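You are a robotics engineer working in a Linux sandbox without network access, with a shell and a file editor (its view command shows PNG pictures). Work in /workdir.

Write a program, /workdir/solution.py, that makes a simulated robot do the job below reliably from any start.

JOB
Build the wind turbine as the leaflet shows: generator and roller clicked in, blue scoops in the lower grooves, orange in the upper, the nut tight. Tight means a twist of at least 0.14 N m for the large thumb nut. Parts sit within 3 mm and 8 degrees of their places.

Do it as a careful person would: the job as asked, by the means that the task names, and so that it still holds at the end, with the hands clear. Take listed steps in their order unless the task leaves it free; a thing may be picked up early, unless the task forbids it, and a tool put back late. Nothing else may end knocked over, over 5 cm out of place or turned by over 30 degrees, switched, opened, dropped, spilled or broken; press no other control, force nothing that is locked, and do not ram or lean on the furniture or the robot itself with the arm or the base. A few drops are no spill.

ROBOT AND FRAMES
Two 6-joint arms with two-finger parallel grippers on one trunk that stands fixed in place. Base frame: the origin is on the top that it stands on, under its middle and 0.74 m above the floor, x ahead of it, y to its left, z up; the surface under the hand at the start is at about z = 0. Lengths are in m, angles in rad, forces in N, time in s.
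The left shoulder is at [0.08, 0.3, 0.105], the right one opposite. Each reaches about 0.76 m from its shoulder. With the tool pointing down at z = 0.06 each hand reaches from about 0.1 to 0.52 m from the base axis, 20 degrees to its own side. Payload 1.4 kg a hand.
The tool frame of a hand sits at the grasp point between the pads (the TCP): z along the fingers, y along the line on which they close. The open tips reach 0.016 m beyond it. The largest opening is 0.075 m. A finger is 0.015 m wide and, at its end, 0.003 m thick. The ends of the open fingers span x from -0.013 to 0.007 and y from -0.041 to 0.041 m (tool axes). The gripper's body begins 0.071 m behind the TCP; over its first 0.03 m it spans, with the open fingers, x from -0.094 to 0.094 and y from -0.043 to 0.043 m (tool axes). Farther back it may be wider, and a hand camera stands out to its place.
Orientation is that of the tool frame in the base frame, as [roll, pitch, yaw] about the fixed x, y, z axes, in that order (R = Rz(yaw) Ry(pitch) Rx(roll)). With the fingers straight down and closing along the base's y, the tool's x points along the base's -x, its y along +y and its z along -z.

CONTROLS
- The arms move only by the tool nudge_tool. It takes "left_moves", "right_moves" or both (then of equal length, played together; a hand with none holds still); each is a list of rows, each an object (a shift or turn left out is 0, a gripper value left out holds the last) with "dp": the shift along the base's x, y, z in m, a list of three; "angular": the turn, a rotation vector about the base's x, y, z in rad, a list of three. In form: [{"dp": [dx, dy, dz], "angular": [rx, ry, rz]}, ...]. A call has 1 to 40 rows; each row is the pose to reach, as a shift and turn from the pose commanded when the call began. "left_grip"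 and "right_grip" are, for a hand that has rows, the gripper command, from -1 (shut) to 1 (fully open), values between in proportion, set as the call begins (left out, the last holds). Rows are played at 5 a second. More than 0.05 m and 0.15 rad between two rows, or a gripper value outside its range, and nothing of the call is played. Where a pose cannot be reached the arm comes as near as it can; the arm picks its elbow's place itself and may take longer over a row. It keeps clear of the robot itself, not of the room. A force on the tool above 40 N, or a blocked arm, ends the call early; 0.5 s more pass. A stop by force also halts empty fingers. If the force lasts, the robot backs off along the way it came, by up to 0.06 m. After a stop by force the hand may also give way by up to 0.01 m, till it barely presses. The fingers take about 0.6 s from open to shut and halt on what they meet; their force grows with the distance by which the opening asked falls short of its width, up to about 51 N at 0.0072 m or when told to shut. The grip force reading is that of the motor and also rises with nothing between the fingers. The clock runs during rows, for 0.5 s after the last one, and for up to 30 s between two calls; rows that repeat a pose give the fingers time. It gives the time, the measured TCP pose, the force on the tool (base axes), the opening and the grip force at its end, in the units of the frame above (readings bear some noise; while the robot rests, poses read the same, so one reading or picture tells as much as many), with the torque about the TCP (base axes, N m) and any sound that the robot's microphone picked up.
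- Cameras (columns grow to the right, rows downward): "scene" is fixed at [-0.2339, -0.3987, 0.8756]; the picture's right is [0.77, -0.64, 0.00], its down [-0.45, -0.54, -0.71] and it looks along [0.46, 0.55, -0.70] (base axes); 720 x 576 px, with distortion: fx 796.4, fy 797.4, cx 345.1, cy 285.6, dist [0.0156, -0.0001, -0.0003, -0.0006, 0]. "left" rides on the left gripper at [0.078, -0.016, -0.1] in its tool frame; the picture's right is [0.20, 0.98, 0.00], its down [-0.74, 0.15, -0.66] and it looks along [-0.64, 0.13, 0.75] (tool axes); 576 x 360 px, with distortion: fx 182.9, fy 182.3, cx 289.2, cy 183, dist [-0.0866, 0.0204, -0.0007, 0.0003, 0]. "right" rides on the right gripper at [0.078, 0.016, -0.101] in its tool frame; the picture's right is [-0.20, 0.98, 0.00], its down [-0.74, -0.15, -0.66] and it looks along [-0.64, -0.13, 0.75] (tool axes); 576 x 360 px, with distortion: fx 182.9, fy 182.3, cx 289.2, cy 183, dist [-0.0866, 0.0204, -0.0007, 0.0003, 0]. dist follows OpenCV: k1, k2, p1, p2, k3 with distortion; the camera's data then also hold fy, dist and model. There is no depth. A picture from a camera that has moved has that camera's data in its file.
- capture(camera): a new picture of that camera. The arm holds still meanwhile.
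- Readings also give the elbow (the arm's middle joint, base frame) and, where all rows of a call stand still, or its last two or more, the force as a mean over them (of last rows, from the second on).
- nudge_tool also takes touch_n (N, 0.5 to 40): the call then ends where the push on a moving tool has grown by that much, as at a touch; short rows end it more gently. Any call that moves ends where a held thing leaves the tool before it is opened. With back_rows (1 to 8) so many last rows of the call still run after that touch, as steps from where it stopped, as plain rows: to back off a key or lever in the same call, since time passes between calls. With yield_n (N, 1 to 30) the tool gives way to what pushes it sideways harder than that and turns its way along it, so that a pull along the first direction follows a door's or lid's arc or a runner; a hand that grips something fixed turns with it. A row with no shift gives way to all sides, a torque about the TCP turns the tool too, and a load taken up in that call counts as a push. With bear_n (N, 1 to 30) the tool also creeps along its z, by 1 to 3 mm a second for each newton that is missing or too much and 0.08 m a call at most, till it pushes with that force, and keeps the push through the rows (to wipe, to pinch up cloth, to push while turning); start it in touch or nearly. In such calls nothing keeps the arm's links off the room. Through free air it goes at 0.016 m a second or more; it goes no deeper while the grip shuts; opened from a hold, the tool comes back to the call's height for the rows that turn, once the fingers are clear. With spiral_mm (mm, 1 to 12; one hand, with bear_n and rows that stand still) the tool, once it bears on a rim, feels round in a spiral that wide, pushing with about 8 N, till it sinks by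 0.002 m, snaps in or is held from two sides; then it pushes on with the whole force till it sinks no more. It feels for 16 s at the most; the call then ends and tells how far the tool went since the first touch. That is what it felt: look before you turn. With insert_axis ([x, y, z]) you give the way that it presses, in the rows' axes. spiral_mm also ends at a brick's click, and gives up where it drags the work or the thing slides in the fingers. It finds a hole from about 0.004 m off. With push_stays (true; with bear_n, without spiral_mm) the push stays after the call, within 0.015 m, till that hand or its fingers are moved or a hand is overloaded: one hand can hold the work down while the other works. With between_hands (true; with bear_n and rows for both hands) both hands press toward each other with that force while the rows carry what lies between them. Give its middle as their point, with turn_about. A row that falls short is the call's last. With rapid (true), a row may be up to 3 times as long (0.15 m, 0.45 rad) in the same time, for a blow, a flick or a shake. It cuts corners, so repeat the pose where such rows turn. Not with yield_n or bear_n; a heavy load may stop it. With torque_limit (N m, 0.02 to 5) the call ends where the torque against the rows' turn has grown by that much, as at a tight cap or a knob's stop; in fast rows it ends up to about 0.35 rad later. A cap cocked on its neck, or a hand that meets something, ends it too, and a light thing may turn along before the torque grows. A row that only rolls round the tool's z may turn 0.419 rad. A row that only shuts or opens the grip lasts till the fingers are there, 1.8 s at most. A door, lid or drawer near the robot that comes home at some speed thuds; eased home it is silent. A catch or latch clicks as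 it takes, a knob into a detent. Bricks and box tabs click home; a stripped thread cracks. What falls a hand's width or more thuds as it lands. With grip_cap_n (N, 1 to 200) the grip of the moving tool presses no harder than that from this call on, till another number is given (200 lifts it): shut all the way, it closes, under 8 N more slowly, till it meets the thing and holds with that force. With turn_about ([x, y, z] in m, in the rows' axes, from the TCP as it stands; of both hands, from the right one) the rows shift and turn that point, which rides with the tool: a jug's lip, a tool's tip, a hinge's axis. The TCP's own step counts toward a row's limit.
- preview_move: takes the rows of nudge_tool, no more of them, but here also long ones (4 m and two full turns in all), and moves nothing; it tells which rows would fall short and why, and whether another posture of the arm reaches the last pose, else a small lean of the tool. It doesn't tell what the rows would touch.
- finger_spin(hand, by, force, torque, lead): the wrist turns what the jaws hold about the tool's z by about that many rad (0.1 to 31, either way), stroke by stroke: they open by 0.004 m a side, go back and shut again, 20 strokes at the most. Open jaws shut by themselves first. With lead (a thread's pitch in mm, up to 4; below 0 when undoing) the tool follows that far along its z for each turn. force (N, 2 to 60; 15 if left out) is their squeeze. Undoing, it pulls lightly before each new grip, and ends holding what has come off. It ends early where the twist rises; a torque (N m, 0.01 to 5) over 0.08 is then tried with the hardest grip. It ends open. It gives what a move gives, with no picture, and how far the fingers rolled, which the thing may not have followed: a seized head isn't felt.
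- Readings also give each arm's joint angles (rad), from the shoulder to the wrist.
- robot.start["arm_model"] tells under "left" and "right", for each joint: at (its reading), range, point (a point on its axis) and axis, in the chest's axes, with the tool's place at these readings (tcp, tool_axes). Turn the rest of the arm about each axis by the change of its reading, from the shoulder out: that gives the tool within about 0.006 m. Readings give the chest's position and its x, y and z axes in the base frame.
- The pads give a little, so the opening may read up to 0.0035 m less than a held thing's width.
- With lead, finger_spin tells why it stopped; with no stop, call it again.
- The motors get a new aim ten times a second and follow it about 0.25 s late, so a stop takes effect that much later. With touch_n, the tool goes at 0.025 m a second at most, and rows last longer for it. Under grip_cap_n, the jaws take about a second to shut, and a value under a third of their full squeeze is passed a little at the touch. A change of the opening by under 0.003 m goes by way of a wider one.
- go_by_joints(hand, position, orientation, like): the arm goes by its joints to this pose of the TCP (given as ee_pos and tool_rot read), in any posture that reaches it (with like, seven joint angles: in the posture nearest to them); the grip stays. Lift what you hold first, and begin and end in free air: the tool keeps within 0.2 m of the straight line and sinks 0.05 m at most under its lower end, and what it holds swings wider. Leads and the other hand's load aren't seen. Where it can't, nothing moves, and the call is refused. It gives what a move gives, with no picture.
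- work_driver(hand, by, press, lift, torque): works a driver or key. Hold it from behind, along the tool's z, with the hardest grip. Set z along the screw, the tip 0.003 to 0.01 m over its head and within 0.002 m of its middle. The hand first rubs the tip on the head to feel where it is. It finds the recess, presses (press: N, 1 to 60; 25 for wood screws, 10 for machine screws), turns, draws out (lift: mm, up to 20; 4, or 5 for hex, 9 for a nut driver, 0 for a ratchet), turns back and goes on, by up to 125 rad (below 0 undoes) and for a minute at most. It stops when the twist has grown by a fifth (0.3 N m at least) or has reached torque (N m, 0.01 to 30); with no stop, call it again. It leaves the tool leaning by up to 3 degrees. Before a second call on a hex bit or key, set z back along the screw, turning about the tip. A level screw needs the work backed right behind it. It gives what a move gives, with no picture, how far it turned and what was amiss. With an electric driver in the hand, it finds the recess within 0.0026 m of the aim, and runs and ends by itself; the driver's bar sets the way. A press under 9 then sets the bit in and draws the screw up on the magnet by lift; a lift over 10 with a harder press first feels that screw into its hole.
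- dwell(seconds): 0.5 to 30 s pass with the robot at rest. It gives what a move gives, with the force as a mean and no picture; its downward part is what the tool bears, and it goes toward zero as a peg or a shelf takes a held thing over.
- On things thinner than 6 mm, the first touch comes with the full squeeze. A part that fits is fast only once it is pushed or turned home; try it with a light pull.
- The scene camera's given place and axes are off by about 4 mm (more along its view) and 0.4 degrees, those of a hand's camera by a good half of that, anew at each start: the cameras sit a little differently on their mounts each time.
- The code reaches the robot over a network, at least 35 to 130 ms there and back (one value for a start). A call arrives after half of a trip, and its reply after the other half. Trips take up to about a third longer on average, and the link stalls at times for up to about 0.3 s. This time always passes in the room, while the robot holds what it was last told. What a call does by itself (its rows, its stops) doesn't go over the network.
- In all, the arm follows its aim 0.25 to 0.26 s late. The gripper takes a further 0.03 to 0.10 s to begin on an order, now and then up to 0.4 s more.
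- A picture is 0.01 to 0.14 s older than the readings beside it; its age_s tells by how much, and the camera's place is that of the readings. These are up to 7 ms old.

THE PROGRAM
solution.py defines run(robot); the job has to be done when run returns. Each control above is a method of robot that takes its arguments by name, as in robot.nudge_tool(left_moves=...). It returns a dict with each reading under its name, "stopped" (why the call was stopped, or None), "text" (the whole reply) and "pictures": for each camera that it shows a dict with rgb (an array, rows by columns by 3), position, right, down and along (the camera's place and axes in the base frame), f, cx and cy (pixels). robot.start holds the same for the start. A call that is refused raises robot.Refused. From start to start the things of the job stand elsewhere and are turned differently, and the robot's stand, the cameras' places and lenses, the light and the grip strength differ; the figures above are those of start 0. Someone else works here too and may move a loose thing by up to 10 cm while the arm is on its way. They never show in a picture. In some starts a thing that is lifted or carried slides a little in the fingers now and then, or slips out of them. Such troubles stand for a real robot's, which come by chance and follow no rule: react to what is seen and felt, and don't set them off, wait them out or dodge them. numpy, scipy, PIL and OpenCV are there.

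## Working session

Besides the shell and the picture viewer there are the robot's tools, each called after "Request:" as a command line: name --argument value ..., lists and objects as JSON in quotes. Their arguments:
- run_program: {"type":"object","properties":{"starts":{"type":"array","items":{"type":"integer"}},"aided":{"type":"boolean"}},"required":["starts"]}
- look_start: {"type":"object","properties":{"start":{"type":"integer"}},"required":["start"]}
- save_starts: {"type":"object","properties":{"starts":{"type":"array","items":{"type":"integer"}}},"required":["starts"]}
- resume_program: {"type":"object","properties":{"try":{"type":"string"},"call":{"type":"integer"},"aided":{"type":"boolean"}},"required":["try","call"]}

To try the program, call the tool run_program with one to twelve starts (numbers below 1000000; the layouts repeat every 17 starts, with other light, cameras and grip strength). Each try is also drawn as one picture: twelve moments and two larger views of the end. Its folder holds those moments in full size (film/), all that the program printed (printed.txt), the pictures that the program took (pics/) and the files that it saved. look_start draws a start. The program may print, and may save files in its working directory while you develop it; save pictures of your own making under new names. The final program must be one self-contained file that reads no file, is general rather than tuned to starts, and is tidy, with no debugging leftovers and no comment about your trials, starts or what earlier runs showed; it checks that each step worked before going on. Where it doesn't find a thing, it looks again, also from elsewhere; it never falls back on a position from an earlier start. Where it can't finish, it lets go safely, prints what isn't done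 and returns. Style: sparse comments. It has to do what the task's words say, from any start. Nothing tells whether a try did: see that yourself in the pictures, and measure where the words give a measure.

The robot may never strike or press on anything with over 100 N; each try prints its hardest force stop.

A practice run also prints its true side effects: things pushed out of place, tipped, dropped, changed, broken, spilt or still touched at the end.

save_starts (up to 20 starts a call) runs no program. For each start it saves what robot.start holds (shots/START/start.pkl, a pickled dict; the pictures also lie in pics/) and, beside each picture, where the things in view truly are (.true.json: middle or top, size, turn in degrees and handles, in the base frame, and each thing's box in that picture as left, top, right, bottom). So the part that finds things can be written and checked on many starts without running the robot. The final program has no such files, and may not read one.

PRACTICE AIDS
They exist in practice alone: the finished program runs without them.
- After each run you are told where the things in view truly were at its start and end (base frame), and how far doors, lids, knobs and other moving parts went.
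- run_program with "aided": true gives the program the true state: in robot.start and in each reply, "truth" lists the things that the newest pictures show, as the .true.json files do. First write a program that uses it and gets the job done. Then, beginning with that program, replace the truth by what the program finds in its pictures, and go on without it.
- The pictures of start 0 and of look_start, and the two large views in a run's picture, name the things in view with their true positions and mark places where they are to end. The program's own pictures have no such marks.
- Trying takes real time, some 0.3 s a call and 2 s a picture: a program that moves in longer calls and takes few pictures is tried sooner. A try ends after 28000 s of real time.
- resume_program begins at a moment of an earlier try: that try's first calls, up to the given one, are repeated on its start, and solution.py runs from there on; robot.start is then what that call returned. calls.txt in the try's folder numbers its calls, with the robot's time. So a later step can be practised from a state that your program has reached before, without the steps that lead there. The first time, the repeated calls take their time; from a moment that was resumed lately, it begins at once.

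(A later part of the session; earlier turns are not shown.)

```bash
cd /workdir && cat dev/c_vision.py dev/d_body.py
```

```text
from b_shapes import *


# ------------------------------------------------------------------ vision

def twists_about(points, axes):
    """Motions (shift at the origin, turn) of unit turns about these axes, one a column."""
    return np.hstack([np.cross(points, axes), axes]).T


class Node:
    """A frame within its parent's frame; one of a kind has that kind's shape."""

    def __init__(self, pose, parent=None, kind=None):
        self.state, self.parent, self.kind, self.shape = pose, parent, kind, SHAPES.get(kind)

    @property
    def world(self):
        return self.parent.world @ self.state if self.parent else self.state

    def chain(self):
        return [self] + (self.parent.chain() if self.parent else [])

    def correct(self, state, step):
        self.state = state.plus(step)

    def twists(self):
        axes = self.parent.world.R if self.parent else np.eye(3)
        return np.hstack([np.vstack([axes, 0 * axes]), twists_about(self.world.p, axes.T)])


def doubt(xy, z=0.01, lean=0.01, yaw=0.01):
    """Covariance of a pose from standard deviations in mm and degrees."""
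    return np.diag(np.square([xy * MM, xy * MM, z * MM, lean * DEG, lean * DEG, yaw * DEG]))


def camera_pose(picture):
    u, _, vt = np.linalg.svd(np.array([picture['right'], picture['down'], picture['along']]).T)
    return Pose(picture['position'], u @ vt)


class View:
    """A white-balanced picture in opponent colours, with its lens and its camera's frame."""

    def __init__(self, picture, node):
        self.node = node
        self.focal = np.array([picture['f'], picture.get('fy', picture['f'])])
        self.centre = np.array([picture['cx'], picture['cy']])
        self.dist = np.array(picture.get('dist', np.zeros(5)), float)
        rgb = np.asarray(picture['rgb'], np.float32)
        coarse = cv2.resize(rgb, None, fx=0.125, fy=0.125, interpolation=cv2.INTER_AREA).reshape(-1, 3)
        coarse = coarse[coarse.mean(1) >= 0.7 * np.percentile(coarse.mean(1), 70)]
        tint = np.median(coarse / (coarse.mean(1, keepdims=True) + 1e-3), axis=0)
        self.image = cv2.transform(rgb, OPPONENT * np.float32(140 / np.median(coarse.mean(1)) / tint))
        self.limits = np.array(rgb.shape[1::-1]) - 1

    def project(self, points):
        q = self.node.world.local(points)
        z = np.maximum(q[..., 2], 0.3 * norm(q) + 1e-9)
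        x, y = q[..., 0] / z, q[..., 1] / z
        k1, k2, p1, p2, k3 = self.dist
        rr = x * x + y * y
        k = 1 + rr * (k1 + rr * (k2 + rr * k3))
        return np.stack([x * k + 2 * p1 * x * y + p2 * (rr + 2 * x * x),
                         y * k + p1 * (rr + 2 * y * y) + 2 * p2 * x * y], -1) * self.focal + self.centre

    def rays(self, pixels):
        flat = cv2.undistortPointsIter(((pixels - self.centre) / self.focal).reshape(-1, 1, 2), np.eye(3), self.dist,
                                       None, None, (cv2.TERM_CRITERIA_COUNT, 12, 0))[:, 0]
        return unit(np.c_[flat, np.ones(len(flat))]) @ self.node.world.R.T

    def inside(self, pixels, margin=2.0):
        return np.all((pixels >= margin) & (pixels <= self.limits - margin), axis=-1)

    def scale(self, point):
        """Length that one pixel covers at this point."""
        return max(self.node.world.local(point)[2], 0.03) / self.focal[0]


def sample(image, pixels, method=cv2.INTER_LINEAR):
    flat = np.asarray(pixels, np.float32).reshape(-1, 2)
    padded = np.zeros((len(flat) // 1024 + 1, 1024, 2), np.float32)
    padded.reshape(-1, 2)[:len(flat)] = flat
    values = cv2.remap(image, padded, None, method, borderMode=cv2.BORDER_REPLICATE)
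    return values.reshape(-1, *image.shape[2:])[:len(flat)].reshape(pixels.shape[:-1] + image.shape[2:])


def cast(things, eye, rays):
    """Distance to the first of the things that each ray meets, and the paint there."""
    depth, paint = np.full(len(rays), np.inf), np.zeros(len(rays), int)
    for thing in things:
        pose = thing.world
        middle = pose(thing.shape.middle) - eye
        along = np.maximum(rays @ middle, 0)
        near = np.flatnonzero(middle @ middle - along ** 2 < thing.shape.size ** 2)
        own_eye, own_rays = pose.local(eye), rays[near] @ pose.R
        for solid in thing.shape.solids if len(near) else ():
            t = solid.depth(own_eye, own_rays)
            closer = t < depth[near]
            depth[near[closer]], paint[near[closer]] = t[closer], solid.paint
    return depth, paint


EDGE_NOISE = 0.5


class Outline:
    """The visible edges of a thing in a view, each with the likeliest steps in colour across it."""

    def __init__(self, view, thing, scene, reach):
        self.view, self.thing, self.count, self.found = view, thing, 0, 0
        pose, eye = thing.world, view.node.world.p
        step = 3 * view.scale(pose(thing.shape.middle))
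        curves = [c for solid in thing.shape.solids for c in solid.curves(pose.local(eye), step)]
        if not curves:
            return
        points, tangents, outs = (np.vstack(part) for part in zip(*curves))
        pixels = view.project(pose(points))
        keep = np.flatnonzero(view.inside(pixels, 3))
        sight = pose(points[keep] + 0.2 * MM * outs[keep]) - eye
        keep = keep[cast(scene, eye, unit(sight))[0] > norm(sight) - 0.1 * MM]
        if not len(keep):
            return
        pixels = pixels[keep]
        along = unit(view.project(pose(points[keep] + 0.1 * MM * tangents[keep])) - pixels)
        across = along[:, ::-1] * (1, -1)
        paints = cast(scene, eye, view.rays(np.vstack([pixels - across, pixels + across])))[1].reshape(2, -1)
        change = SHADES[paints[1]] - SHADES[paints[0]]
        coloured = norm(change[:, 1:]) > 20
        shiny = (paints == PAINT['steel']).any(0) & (np.abs(change[:, 0]) < 65) & ~coloured
        good = (paints[0] != paints[1]) & (coloured | shiny | (np.abs(change[:, 0]) > 30))
        good &= (paints != PAINT['unknown']).all(0)
        good &= (paints != PAINT['print']).all(0) | (paints == PAINT['black']).any(0)
        if not good.any():
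            return
        change[shiny, 0] = 45
        probe = change * np.where(coloured[:, None], (0.01, 1, 1), (1, 0, 0))
        probe = (probe / np.maximum(np.sum(probe * change, 1, keepdims=True), 1))[good]
        self.index = keep[good]
        self.points, self.across, self.count = points[keep[good]], across[good], int(good.sum())
        beside = view.project(pose(self.points + MM * outs[keep[good]])) - pixels[good]
        self.outward = np.sign(np.sum(beside * self.across, 1))
        offsets = np.arange(-reach - 1, reach + 1.01, 0.5)
        grid = pixels[good, None] + offsets[:, None] * self.across[:, None]
        strip = sample(view.image, grid + np.array([-1, 0, 1])[:, None, None, None] * along[good, None], cv2.INTER_CUBIC)
        profile = np.einsum('nkc,nc->nk', strip.mean(0), probe)
        slope = (profile[:, 3:] + profile[:, 2:-1] - profile[:, 1:-2] - profile[:, :-3]) / 2
        slope = np.where(shiny[good, None], np.abs(slope), slope)
        before, here, after = slope[:, :-2], slope[:, 1:-1], slope[:, 2:]
        strength = np.where((here >= before) & (here > after) & (here > 0.06), here, 0)
        where = offsets[2:-3] + 0.25 + 0.25 * (after - before) / np.maximum(2 * here - before - after, 1e-6)
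        best = np.argsort(-strength, axis=1)[:, :3]
        strength = np.take_along_axis(strength, best, 1)
        self.contrast, self.strength = strength, strength / np.maximum(strength[:, :1], 0.2)
        self.steps = np.take_along_axis(where, best, 1) + np.sum(pixels[good] * self.across, 1, keepdims=True)

    def misfit(self, slack):
        """Misses (pixels), their weights, and their gradients for a motion of the thing."""
        points = self.thing.world(self.points)
        seen = np.sum(self.view.project(points + 1e-5 * np.eye(4, 3)[:, None]) * self.across, -1)
        misses = seen[3][:, None] - self.steps
        trust = self.strength ** 2 / (1 + (misses / slack) ** 2) ** 2
        rows, pick = np.arange(self.count), trust.argmax(1)
        self.miss, self.weight = misses[rows, pick], trust[rows, pick]
        self.found = int(np.sum((np.abs(self.miss) < 1.0) & (self.weight > 0)))
        self.evidence = np.sum(np.minimum(self.contrast[rows, pick], 0.3) / (1 + (self.miss / 0.8) ** 4))
        gradient = (seen[:3] - seen[3]).T / 1e-5
        return self.miss, self.weight, np.hstack([gradient, np.cross(points, gradient)])

    def information(self, slack):
        """Normal equations for a motion of the thing against the camera; the last column is their right side."""
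        miss, weight, gradient = self.misfit(slack)
        J = np.hstack([gradient, miss[:, None], self.across, self.outward[:, None]])
        A = J.T @ (J * weight[:, None]) / EDGE_NOISE ** 2
        # A whole outline may lie a little off or look a little too wide; that is eliminated here.
        rides_along = self.view.node.parent and self.thing.parent is self.view.node.parent
        bias = np.square((0.3, 0.3, 0.6) if rides_along else (0.15, 0.15, 0.15))
        return A[:6, :7] - A[:6, 7:] @ np.linalg.solve(A[7:, 7:] + np.diag(1 / bias), A[7:, :7])


def matched(outlines, thing=None):
    """How many edge points were found, and how many should show."""
    own = [o for o in outlines if thing is None or o.thing is thing]
    return sum(o.found for o in own), sum(o.count for o in own)


def agrees(outlines, thing, share):
    """Whether this share of the thing's edges was found, or too little of it shows to tell."""
    found, count = matched(outlines, thing)
    return count < 10 or found >= share * count


class Belief:
    """One Gaussian over the errors of many frames."""

    def __init__(self):
        self.slots, self.cov = {}, np.zeros((0, 0))

    def assume(self, node, cov):
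        if node not in self.slots:
            self.slots[node] = slice(len(self.cov), len(self.cov) + len(cov))
            self.cov = np.pad(self.cov, (0, len(cov)))
        self.cov[self.slots[node]] = self.cov[:, self.slots[node]] = 0
        return self.loosen(node, cov)

    def loosen(self, node, cov):
        if node.kind in ROUND:
            spin = np.r_[0, 0, 0, node.state.R[:, 2]]
            cov = (np.eye(6) - np.outer(spin, spin)) @ cov @ (np.eye(6) - np.outer(spin, spin))
        self.cov[self.slots[node], self.slots[node]] += cov
        return self

    def forget_all_but(self, things, kinds):
        """Drops the frames of these kinds that are no longer among the things."""
        kept = {node: slot for node, slot in self.slots.items() if node.kind not in kinds or node in things}
        index = np.r_[tuple(kept.values())]
        self.cov = self.cov[np.ix_(index, index)]
        self.slots = {node: slice(*np.searchsorted(index, (slot.start, slot.stop))) for node, slot in kept.items()}

    def fade(self, node, keep, variance):
        """Keeps a share of each of the node's errors and makes the rest unknown again."""
        self.cov[self.slots[node]] *= keep[:, None]
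        self.cov[:, self.slots[node]] *= keep
        self.loosen(node, np.diag(variance * (1 - keep ** 2)))
        node.correct(node.state * keep, 0)

    def attach(self, node, parent, keep):
        """Makes the node ride with a new parent. The matrix keep maps its errors to those that remain."""
        motion = self.twists(node) - self.twists(parent)
        node.state, node.parent = parent.world.inv() @ node.world, parent
        change = np.eye(len(self.cov))
        change[self.slots[node]] = keep @ np.linalg.solve(node.twists(), motion)
        self.cov = change @ self.cov @ change.T
        return self

    def snapshot(self):
        return {node: node.state for node in self.slots}, self.cov.copy()

    def restore(self, snapshot):
        self.apply(snapshot[0], np.zeros(len(self.cov)))
        self.cov = snapshot[1].copy()

    def apply(self, states, step):
        for node, slot in self.slots.items():
            node.correct(states[node], step[slot])

    def twists(self, node):
        T = np.zeros((6, len(self.cov)))
        for link in node.chain():
            if link in self.slots:
                T[:, self.slots[link]] = link.twists()
        return T

    def fit(self, sightings, reaches, guess=0):
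        """Moves the frames till the outlines match. A sighting is (view, things to match, all that may hide them)."""
        states, prior = self.snapshot()
        step, outlines = np.zeros(len(prior)) + guess, []
        self.apply(states, step)
        for reach in reaches:
            outlines = [Outline(view, thing, scene, reach) for view, things, scene in sightings for thing in things]
            outlines = [o for o in outlines if o.count]
            for slack in (0.7, 0.45, 0.3):
                H, g = np.zeros_like(prior), np.zeros(len(prior))
                for outline in outlines:
                    A = outline.information(max(slack * reach, 0.9))
                    T = self.twists(outline.thing) - self.twists(outline.view.node)
                    H += T.T @ A[:, :6] @ T
                    g += T.T @ A[:, 6]
                cov = np.linalg.solve(np.eye(len(prior)) + prior @ H, prior)
                self.cov, step = (cov + cov.T) / 2, cov @ (H @ step - g)
                self.apply(states, step)
        return outlines
from c_vision import *


# ---------------------------------------------------------- the arm's body

def weight_torques(hand, q):
    tool, points, axes = forward(hand, q)
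    masses = np.array([0, 1.24, 0.85, 0.46, 0.35, 0.65])
    centres = np.array([points[0], (points[1] + points[2]) / 2, (points[2] + points[3]) / 2,
                        (points[3] + 3 * points[4]) / 4 + 0.04 * axes[4], points[4] + 0.036 * tool.R[:, 2],
                        tool((-0.044, 0, -0.09))])
    return np.array([np.cross(masses[j:] @ (centres[j:] - points[j]), -9.81 * UP) @ axes[j] for j in range(6)])


class Tool(Node):
    """The true tool frame. Its errors: joint zeros, sag under weight, wander with posture, and the arm's seat."""
    SAG = np.array([0, 0.55, 0.45, 5.5, 8, 0]) * 1e-3
    PLAY = np.array([1.2, 0, 0, 2.5, 1.9, 1.0]) * 1e-3
    VARIANCE = np.square(1e-3 * np.array([15, 15, 15, 35, 35, 35, 0, 0.4, 0.4, 3.5, 6, 0,
                                          0.8, 0.6, 0.6, 1.5, 1.5, 1.5, 4, 4, 3, 8, 12, 0]))

    def __init__(self, hand, q):
        super().__init__(np.zeros(24))
        self.hand, self.q, self.trend = hand, q, np.zeros(6)
        self.follow(q)

    def follow(self, q):
        """Takes a new reading; gives the share of each error that outlasts the move."""
        moved, self.q, self.torques = q - self.q, q, weight_torques(self.hand, q)
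        self.trend = np.clip(self.trend + moved / 0.002, -1, 1)
        self.correct(self.state, 0)
        return np.repeat([1, 1, np.exp(-0.01 - norm(moved) / 0.5), 1], 6)

    def bend(self, torques):
        zeros, sag, wander, _ = self.state.reshape(4, 6)
        return zeros + (self.SAG + sag) * torques + wander + self.PLAY * np.clip(torques / 0.15 - self.trend, -1, 1)

    def correct(self, state, step):
        self.state = state + step
        root = Pose(arm_root(self.hand))
        self.seat = root.plus(self.state[18:]) @ root.inv()
        self.angles = self.q + self.bend(self.torques)
        pose, self.points, self.axes = forward(self.hand, self.angles)
        self.pose = self.seat @ pose

    @property
    def world(self):
        return self.pose

    def twists(self):
        joints = twists_about(self.seat(self.points), self.axes @ self.seat.R.T)
        return np.hstack([joints, joints * self.torques, joints, Node(Pose(arm_root(self.hand))).twists()])

    def angles_for(self, pose):
        return inverse(self.hand, self.seat.inv() @ pose)

    def pose_at(self, angles):
        return self.seat @ forward(self.hand, angles)[0]

    def reading_at(self, angles):
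        """The pose that is read when the joints truly stand at these angles."""
        return forward(self.hand, angles - self.bend(weight_torques(self.hand, angles - self.state[:6])))[0]

    def room(self, angles):
        return -1.0 if angles is None else min(joint_room(angles), joint_room(angles - self.state[:6]))


def link_balls(hand, q):
    """Balls that fill the arm from the shoulder to the gripper's motor."""
    tool, points, axes = forward(hand, q)
    crook = points[2] + 0.06 * rot_z(q[0]) @ rot_y(q[1] + q[2]) @ UP
    centres = np.vstack([np.linspace(points[1], points[2], 7), np.linspace(crook, points[3], 7), points[4],
                         points[4] + 0.055 * axes[4], (points[3] + points[4]) / 2 + 0.04 * axes[4],
                         tool((-0.044, 0, -0.12))])
    return centres, MM * np.array([55, 42, 38, 38, 38, 42, 55, 55, 40, 36, 36, 36, 40, 48, 40, 42, 42, 36])


@functools.lru_cache(maxsize=None)
def hand_balls(hand, gap_mm):
    """Balls that fill the camera, the palm and the fingers, in the tool's frame."""
    balls = [(87, -18 * SIDE[hand], -111, 19)]
    balls += [(x, -(6 + 0.14 * x) * SIDE[hand], -111, 6) for x in range(-8, 70, 8)]
    balls += [(x, y, -84, 18) for x in (-80, -62, -44, -26, -9) for y in (-28, 0, 28)]
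    balls += [(x, side * (gap_mm / 2 + 12), -63, 12) for x in (-84, -64, -44, -24, -5) for side in (1, -1)]
    for z, back, thick in ((14, -8, 3), (8, -12, 4), (2, -16, 5), (-5, -21, 6), (-14, -28, 8), (-25, -36, 12),
                           (-38, -45, 18), (-50, -56, 24)):
        balls += [(x, side * (gap_mm + thick) / 2, z, thick / 2)
                  for x in np.linspace(back + thick / 2, 7 - thick / 2, 4) for side in (1, -1)]
    balls = np.array(balls) * MM
    return balls[:, :3], balls[:, 3]


def camera_mount(hand):
    side = SIDE[hand]
    return camera_pose({'position': (0.0782, -0.0162 * side, -0.1007), 'right': (0.2031 * side, 0.9792, 0),
                        'down': (-0.7385, 0.1532 * side, -0.6566), 'along': (-0.643, 0.1333 * side, 0.7542)})
```

```bash
cd /workdir && cat dev/e_find.py dev/f_arm.py
```

```text
from d_body import *


# ----------------------------------------------------------- finding parts

SCOOPS = ('blue', 'orange')
HUES = {'pine': (163, 210, 0.2), 'green': (135, 170, 0.35), 'blue': (230, 280, 0.33), 'orange': (41, 64, 0.45),
        'yellow': (64, 95, 0.45), 'red': (10, 42, 0.45), 'slate': (205, 295, 0.08)}
# Per kind: the paint that gives it away, that patch's height, and a radius within and one beyond it (mm).
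PATCHES = {'base': ('pine', 13, 40, 100), 'disc': ('green', 3, 45, 60), 'plate': ('white', 3, 47, 57),
           'wheel': ('yellow', 9, 19, 31), 'blue': ('blue', 26, 6, 44), 'orange': ('orange', 26, 6, 44),
           'generator': ('slate', 13, 10, 31), 'nut': ('black', 8, 11, 26), 'roller': ('red', 6, 4, 16),
           'bearing': ('black', 8, 7.5, 11)}
CELL = 0.0015


def paint_map(view, paint):
    """How much each pixel looks like the paint; against the table, it stands out by about 1."""
    light, a, b = cv2.split(cv2.GaussianBlur(view.image, (0, 0), 0.7))
    light = np.maximum(light, 0) + 6
    saturation = np.hypot(a, b) / light
    if paint not in HUES:
        return np.log(light * (1 + saturation)) / -0.7 if paint == 'black' else np.log(light) / 0.22 - 4 * saturation
    low, high, least = HUES[paint]
    if paint == 'slate':
        saturation = np.minimum(saturation, 0.5 - saturation)
    hue = np.degrees(np.arctan2(b, a)) % 360
    return np.clip(np.minimum(hue - low, high - hue) / 4 + 0.5, 0, 1) * np.clip(saturation / least - 0.5, 0, 1)


def table_grid(low, high, z):
    x, y = np.meshgrid(np.arange(low[0], high[0], CELL), np.arange(low[1], high[1], CELL), indexing='ij')
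    return np.stack([x, y, np.full_like(x, z)], -1)


def in_sight(view, scene, points):
    flat = points.reshape(-1, 3)
    sight = flat - view.node.world.p
    free = cast(scene, view.node.world.p, unit(sight))[0] > norm(sight)
    return (free & view.inside(view.project(flat))).reshape(points.shape[:-1])


def bare(view, scene, grid):
    """Where on a grid nothing known covers the picture."""
    coarse, eye = grid[2::4, 2::4], view.node.world.p
    empty = np.isinf(cast(scene, eye, unit(coarse.reshape(-1, 3) - eye))[0]).reshape(coarse.shape[:2])
    return (cv2.resize(np.float32(empty), grid.shape[1::-1]) > 0.6) & view.inside(view.project(grid))


def patch_places(view, paints, kind, scene, low, high):
    """Places between two corners where a patch like the kind's shows, the likeliest first."""
    _, z, within, beyond = PATCHES[kind]
    grid = table_grid(np.subtract(low, beyond * MM), np.add(high, beyond * MM), z * MM)
    values = np.where(bare(view, scene, grid), sample(paints, view.project(grid)), np.float32('nan'))
    score = np.zeros_like(values)
    for way in polar(np.arange(20) * np.pi / 10, MM / CELL)[:, :2]:
        inner, outer = (np.roll(values, np.round(r * way).astype(int), (0, 1)) for r in (within, beyond))
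        score += np.nan_to_num(np.clip(inner - outer, -0.6, 0.6)) / 12
    score = cv2.GaussianBlur(score, (0, 0), 1) * np.all((grid[..., :2] >= low) & (grid[..., :2] <= high), axis=-1)
    while score.max() > 0.12:
        place = grid[np.unravel_index(score.argmax(), score.shape)]
        score[norm(grid - place) < max(0.6 * beyond, 12) * MM] = 0
        yield place * (1, 1, 0)


def stencil(view, thing, margin):
    """A grid of pixels round the thing, with the thing's depth and its softened patch on it."""
    middle = thing.world(thing.shape.middle)
    reach = (thing.shape.size + margin) / view.scale(middle)
    steps = np.linspace(-reach, reach, 48)
    pixels = view.project(middle) + np.stack(np.meshgrid(steps, steps), -1)
    depth, paint = (x.reshape(48, 48) for x in cast([thing], view.node.world.p, view.rays(pixels)))
    patch = np.float32(paint == PAINT[PATCHES[thing.kind][0]])
    return pixels, depth, cv2.GaussianBlur(patch, (0, 0), max(24 / reach, 0.5))


def slide_into_place(view, paints, thing):
    """Shifts the thing on the table to where its patch matches best; gives the match."""
    pixels, _, patch = stencil(view, thing, 20 * MM)
    template = np.float32(1.15 * patch - cv2.GaussianBlur(patch, (0, 0), 2))
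    match = cv2.filter2D(sample(paints, pixels) - 0.5, -1, template, borderType=cv2.BORDER_REPLICATE)[12:37, 12:37]
    row, column = np.unravel_index(match.argmax(), match.shape)
    middle, eye = thing.world(thing.shape.middle), view.node.world.p
    ray = view.rays(view.project(middle) + pixels[row + 12, column + 12] - pixels[24, 24])[0]
    thing.state = thing.state.shifted(eye + ray * (middle - eye)[2] / ray[2] - middle)
    return match.max()


def likeness(view, paints, thing, scene):
    """How well the thing's patch shows where it should, from 0 to 1; None if it is mostly hidden."""
    pixels, depth, patch = stencil(view, thing, 2 * MM)
    other = cast(scene, view.node.world.p, view.rays(pixels))[0].reshape(depth.shape)
    near = cv2.dilate(np.uint8(np.isfinite(depth)), np.ones((7, 7))) > 0
    if thing.kind == 'bearing':
        heights = view.node.world.p[2] + depth * view.rays(pixels)[:, 2].reshape(depth.shape)
        near = heights > thing.world.p[2] + thing.shape.height - MM
    shown = near & view.inside(pixels) & (depth <= other)
    least = {'black': 0.75, 'pine': 0.25}.get(PATCHES[thing.kind][0], 0.45)
    if patch[shown].sum() <= least * patch.sum() or patch[shown].std() < 0.1:
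        return None
    (own, shared), (_, seen) = np.cov(patch[shown], sample(paints, pixels)[shown])
    return np.clip(shared / own / 0.7, 0, 1) * max(shared, 0) / np.sqrt(own * seen + 1e-12)


def groove_yaw(view, plate, scene):
    """The turn of a plate at which its grooves lie on the darkest lines."""
    arc = np.linspace(0.1, np.pi - 0.1, 14)
    lines = GROOVE.p + polar(arc, np.array([[17.0], [14.3], [19.7]]) * MM, GROOVE_DEPTH)
    yaws = np.arange(0, 360, 2) * DEG
    points = np.array([upright(plate.world.p, yaw)(lines) for yaw in yaws])
    light = sample(view.image, view.project(points))[..., 0]
    darker = np.clip(light[:, 1:].min(1) - light[:, 0], -10, 30) * in_sight(view, scene, points[:, 0] + 2 * MM * UP)
    return yaws[darker.sum(1).reshape(3, -1).sum(0).argmax()]


def overlaps(thing, scene):
    if thing.kind == 'base':
        return False
    body = thing.shape.solids[0]
    foot = thing.world(polar(body.arc(MM), body.radius - MM, 2.7 * MM))
    return any(other.shape.solids[0].distance(other.world.local(foot)).min() < 0.5 * MM for other in scene)


def match_at(view, paints, kind, place, scene):
    """The best match (score, thing) for a thing of this kind that stands near a place."""
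    tries = [Node(upright(place, -np.pi / 2), None, kind)]
    if kind in SCOOPS:
        tries = [Node(upright(place - polar(yaw, 0.008), yaw), None, kind) for yaw in np.arange(0, 360, 20) * DEG]
    if PATCHES[kind][0] in HUES:
        tries.sort(key=lambda thing: -slide_into_place(view, paints, thing))
    matches = []
    for thing in tries[:3]:
        sighting = [(view, [thing], scene + [thing])]
        Belief().assume(thing, doubt(6, yaw=15)).fit(sighting, (np.clip(min(thing.shape.radius / 4, 5 * MM) / view.scale(place), 2, 9),))
        if kind == 'plate':
            thing.state = upright(thing.state.p, groove_yaw(view, thing, scene + [thing]))
        found, count = matched(Belief().assume(thing, doubt(6, yaw=15)).fit(sighting, (3, 2)))
        alike = 0 if overlaps(thing, scene) else likeness(view, paints, thing, scene) or 0
        matches.append((alike * found / max(count, 10), thing))
    return max(matches, key=lambda match: match[0])


def find(view, kind, scene, low, high):
    """The best match (score, thing) for a thing that stands between two corners and is not yet in the scene."""
    paints, best = paint_map(view, PATCHES[kind][0]), (0.0, None)
    for place in itertools.islice(patch_places(view, paints, kind, scene, low, high), 8):
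        best = max(best, match_at(view, paints, kind, place, scene), key=lambda match: match[0])
        if best[0] > 0.85:
            break
    return best
from e_find import *


# ------------------------------------------------------------- moving arms

class Setback(Exception):
    """A step did not work out."""


WIDEST = 0.075


class Arm:
    def __init__(self, cell, hand):
        self.cell, self.hand, self.held, self.calibrated, self.surveys = cell, hand, None, False, 0
        self.parked, self.held_gap = False, 0.0
        self.slack = np.array([2, 3.7, 4.5, 10, 11.5, 11.5]) * 1e-3
        self.aim = self.reading = self.pose_in(cell.robot.start)
        self.tool = Tool(hand, inverse(hand, self.reading))
        self.camera = Node(camera_mount(hand), self.tool)
        self.fingers = [Node(Pose(), self.tool, kind) for kind in ('finger+', 'finger-')]
        self.palm, self.links, self.fittings = Node(Pose(), self.tool, 'palm'), Node(Pose()), Node(Pose(), self.tool)
        cell.belief.assume(self.tool, np.diag(Tool.VARIANCE)).assume(self.camera, doubt(1.8, 2, 0.25, 0.25))
        self.read(cell.robot.start)

    def pose_in(self, reply):
        return Pose(reply[self.hand + '_ee_pos'], Rotation.from_euler('xyz', reply[self.hand + '_tool_rot']).as_matrix())

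    def read(self, reply):
        self.reading, self.gap = self.pose_in(reply), reply[self.hand + '_finger_gap']
        self.joints = list(reply[self.hand + '_joint angles'])
        self.force, self.torque = (np.array(reply[self.hand + key]) for key in ('_contact_force', '_wrist_torque'))
        self.cell.belief.fade(self.tool, self.tool.follow(inverse(self.hand, self.reading)), Tool.VARIANCE)
        for finger, side in zip(self.fingers, (1, -1)):
            finger.state = Pose((0, side * self.gap / 2, 0))
        self.links.state, self.links.shape = self.tool.seat, Shape(Balls(*link_balls(self.hand, self.tool.angles)))
        centres, radii = hand_balls(self.hand, round(self.gap / MM))
        behind = centres[:, 2] < -0.06
        self.fittings.shape = Shape(Balls(centres[behind], radii[behind] + 5 * MM))

    def play(self, aims, gap=None, **options):
        """Sends the aims as rows; gives the last reply."""
        self.parked = False
        if gap is not None:
            options[self.hand + '_grip'] = float(np.clip(2 * gap / WIDEST - 1, -1, 1))
        for first in range(0, len(aims), 40):
            steps = [aim.minus(self.aim) for aim in aims[first:first + 40]]
            options[self.hand + '_moves'] = [{'dp': s[:3].tolist(), 'angular': s[3:].tolist()} for s in steps]
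            reply = self.cell.take(self.cell.robot.nudge_tool(**options))
            if reply['stopped'] or 'out of reach' in reply['text']:
                self.aim = self.reading
                break
            self.aim = self.aim.plus(steps[-1])
        self.check_hold()
        return reply

    def inch(self, shift=(0, 0, 0)):
        """A tiny step to an absolute aim, which the arm keeps more closely than a row."""
        aim = self.aim.shifted(shift)
        reply = self.cell.take(self.cell.robot.go_by_joints(
            hand=self.hand, position=aim.p.tolist(), like=self.joints,
            orientation=Rotation.from_matrix(aim.R).as_euler('xyz').tolist()))
        self.aim = self.reading if reply['stopped'] else aim
        self.check_hold()

    def check_hold(self):
        if self.held and self.gap < max(self.held_gap - 5 * MM, 1.2 * MM):
            kind, self.held = self.held.kind, None
            raise Setback(f'the {kind} slipped out of the fingers')

    def ramp(self, aim, speed, start=None):
        """Aims along a straight line."""
        start = start or self.aim
        step = aim.minus(start)
        rows = int(max(norm(step[:3]) / (0.2 * speed), norm(step[3:]) / 0.1)) + 1
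        return [start.plus(step * (i + 1) / rows) for i in range(rows)]

    def grip(self, gap, force=200):
        self.play([self.aim] * (3 if gap else 5), gap, grip_cap_n=force)

    def aim_for(self, pose):
        angles = self.tool.angles_for(pose)
        if self.tool.room(angles) < -0.02:
            raise Setback('a pose is out of reach')
        return self.tool.reading_at(angles)

    def lag(self):
        return inverse(self.hand, self.aim) - self.tool.q

    def slide(self, pose, speed=0.06):
        """A straight move. Each joint's aim leads by the slack that friction takes up."""
        goal, lag = inverse(self.hand, self.aim_for(pose)), np.clip(self.lag(), -1.6 * self.slack, 1.6 * self.slack)
        way = np.tanh((goal - self.tool.q) / 0.002)
        lead = lag + (self.slack * way - lag * np.abs(way)) * np.where(lag * np.sign(way) > self.slack / 2, 0.4, 1)
        start, aim = (forward(self.hand, angles + lead)[0] for angles in (self.tool.q, goal))
        return self.play(self.ramp(aim, speed, start) + [aim])

    def sink(self, point, goal, steer_above=0.0, press=5.0):
        """Lowers a point of the tool to a goal by millimetres, steering as it goes; a touch ends it."""
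        forces = []
        for _ in range(25):
            miss = goal - self.tool.world(point)
            if miss[2] > -0.5 * MM or len(forces) > 4 and forces[-1] > max(forces[:4]) + press:
                break
            self.inch(np.r_[np.clip(0.65 * miss[:2], -2 * MM, 2 * MM) * (-miss[2] > steer_above), -MM])
            forces.append(self.force[2])
        debug('   sink', *forces)

    def rise(self):
        """Straight up over everything, leaning outward as the wrist demands."""
        pose, across = self.tool.world, self.tool.axes[1]
        lean = 0.5 + self.tool.angles[1:4].sum()
        self.slide(pose.plus(np.r_[max(0.265 - pose.p[2], 0) * UP, -max(lean, 0) * across]), 0.12)

    def clearance(self, postures, obstacles, gap=None, load=None):
        """Least distance of the arm and its load from the obstacles in each posture."""
        hand, radii = hand_balls(self.hand, round((self.gap if gap is None else gap) / MM))
        if load is not None:
            hand, radii = np.vstack([hand, load]), np.r_[radii, np.zeros(len(load))]
        centres, own = [], []
        for angles in postures:
            links, link_radii = link_balls(self.hand, angles)
            balls = forward(self.hand, angles)[0](hand)
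            own.append(np.min(Balls(links[:7], link_radii[:7] - 0.01).distance(balls) - radii))
            centres.append(np.vstack([links[3:], balls]))
        radii = np.tile(np.r_[link_radii[3:], radii], len(postures))
        centres = self.tool.seat(np.vstack(centres))
        distance = centres[:, 2] + np.where(radii < 5 * MM, 0.012, 0)
        for thing in obstacles:
            near = np.flatnonzero(norm(centres - thing.world(thing.shape.middle)) < thing.shape.size + radii + 0.05)
            for solid in thing.shape.solids if len(near) else ():
                distance[near] = np.minimum(distance[near], solid.distance(thing.world.local(centres[near])))
        return np.minimum((distance - radii).reshape(len(postures), -1).min(1), own)

    def load(self):
        return self.held.state(skin(self.held.kind)) if self.held else None

    def posture(self, bearing, reach, height, tilt, swivel=0.0):
        spot = arm_root(self.hand) * (1, 1, 0) + polar(bearing, reach, height)
        return inverse(self.hand, Pose(spot, hand_rotation(bearing, tilt) @ rot_z(-swivel)))

    def route(self, goal):
        """Postures that lead to the goal clear of everything known."""
        start, obstacles, load = self.tool.angles, self.cell.obstacles(self), self.load()
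        ends = [self.tool.pose_at(angles) for angles in (start, goal)]
        at_ends = self.clearance([start, goal], obstacles, load=load)
        sides = []
        for angles, pose in zip((start, goal), ends):
            lifted = [self.tool.angles_for(pose.raised(dz)) for dz in (0.03, 0.07, 0.12)]
            lifted += [self.tool.angles_for(pose.shifted(polar(pose.yaw + a, 0.07, 0.03))) for a in np.arange(8) * np.pi / 4]
            lifted += [self.posture(angles[0], *stop, angles[5] * share) for stop in STOPS for share in (0, 1)]
            sides.append([q for q in lifted if self.tool.room(q) > 0.02])
        stops = [start, goal] + sides[0] + sides[1]
        lengths = cdist(stops * JOINT_WEIGHTS, stops * JOINT_WEIGHTS) + 0.03
        for margin, flare in ((0.025, 0.3), (0.012, 0.15)) if self.calibrated else ((0.05, 0.2), (0.03, 0.1)):
            costs, clear = lengths.copy(), set()
            while True:
                before = dijkstra(costs, indices=1, return_predecessors=True)[1]
                if before[0] < 0:
                    break
                path = [0]
                while path[-1] != 1:
                    path.append(before[path[-1]])
                for i, j in set(zip(path, path[1:])) - clear:
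                    between = np.linspace(stops[i], stops[j], int(lengths[i, j] / 0.008))
                    spots = np.array([self.tool.pose_at(angles).p for angles in between])
                    eased = [min(room, 0.7 * room) - MM + flare * np.maximum(norm(spots - end.p) - 0.025, 0)
                             for room, end in zip(at_ends, ends)]
                    if np.any(self.clearance(between, obstacles, load=load) < np.minimum(margin, np.minimum(*eased))):
                        costs[i, j] = costs[j, i] = np.inf
                        break
                    clear.add((i, j))
                else:
                    return [stops[i] for i in path]
        raise Setback('there is no free way for the arm')

    def leg(self, start, end):
        """Aims from one posture to another, the closer together the nearer the arm is to something."""
        shares = np.linspace(0, 1, int(norm((end - start) * JOINT_WEIGHTS) / 0.006) + 2)
        postures = start + shares[:, None] * (end - start)
        poses = [forward(self.hand, angles)[0] for angles in postures]
        steps = np.array([later.minus(earlier) for earlier, later in zip(poses, poses[1:])])
        way = np.r_[0, np.cumsum(np.maximum(norm(steps[:, :3]), 0.3 * norm(steps[:, 3:])))]
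        stride = np.clip(0.7 * self.clearance(postures, self.cell.obstacles(self), load=self.load()), 6 * MM, 0.04)
        stride[[0, -1]] = np.minimum(stride[[0, -1]], 0.02)
        stride = (stride + 0.35 * np.abs(way[:, None] - way)).min(1)
        rows = np.r_[0, np.cumsum(np.diff(way) / stride[1:])]
        shares = np.interp(np.linspace(0, rows[-1], int(rows[-1]) + 2)[1:], rows, shares)
        return [self.tool.reading_at(start + share * (end - start)) for share in shares]

    def travel(self, goal, gap=None):
        """Goes to a pose or posture by a free way."""
        goal = self.tool.angles_for(goal) if isinstance(goal, Pose) else goal
        if self.tool.room(goal) < 0:
            raise Setback('a pose is out of reach')
        path = self.route(goal)
        aims = self.ramp(self.tool.reading_at(path[0]), 0.1)
        for start, end in zip(path, path[1:]):
            aims += self.leg(start, end)
        reply = self.play(aims + aims[-1:] * 2)
        if reply['stopped'] or norm(self.tool.world.p - self.tool.pose_at(goal).p) > 0.025:
            raise Setback(f'the arm stopped short ({reply["stopped"]})')
        self.slack += 0.1 * (np.abs(self.lag()) - self.slack) * (np.abs(path[-1] - path[-2]) > 0.05)
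        if gap is not None:
            self.grip(gap)


JOINT_WEIGHTS = np.array([0.35, 0.35, 0.3, 0.22, 0.2, 0.2])
STOPS = ((0.2, 0.14, 0.1), (0.24, 0.27, 0.5), (0.36, 0.28, 0.55), (0.33, 0.15, 0.25))


@functools.lru_cache(maxsize=None)
def skin(kind):
    """Points on a part's sides and bottom."""
    body = SHAPES[kind].solids[0]
    rings = [(solid, solid.radius, z) for solid in SHAPES[kind].solids[:2]
             for z in np.linspace(solid.z0, solid.z1, int((solid.z1 - solid.z0) / 0.01) + 2)]
    rings += [(body, radius, body.z0) for radius in np.arange(0.02, body.radius - 5 * MM, 0.01)]
    return np.vstack([polar(solid.arc(0.01), radius, z) for solid, radius, z in rings])
```

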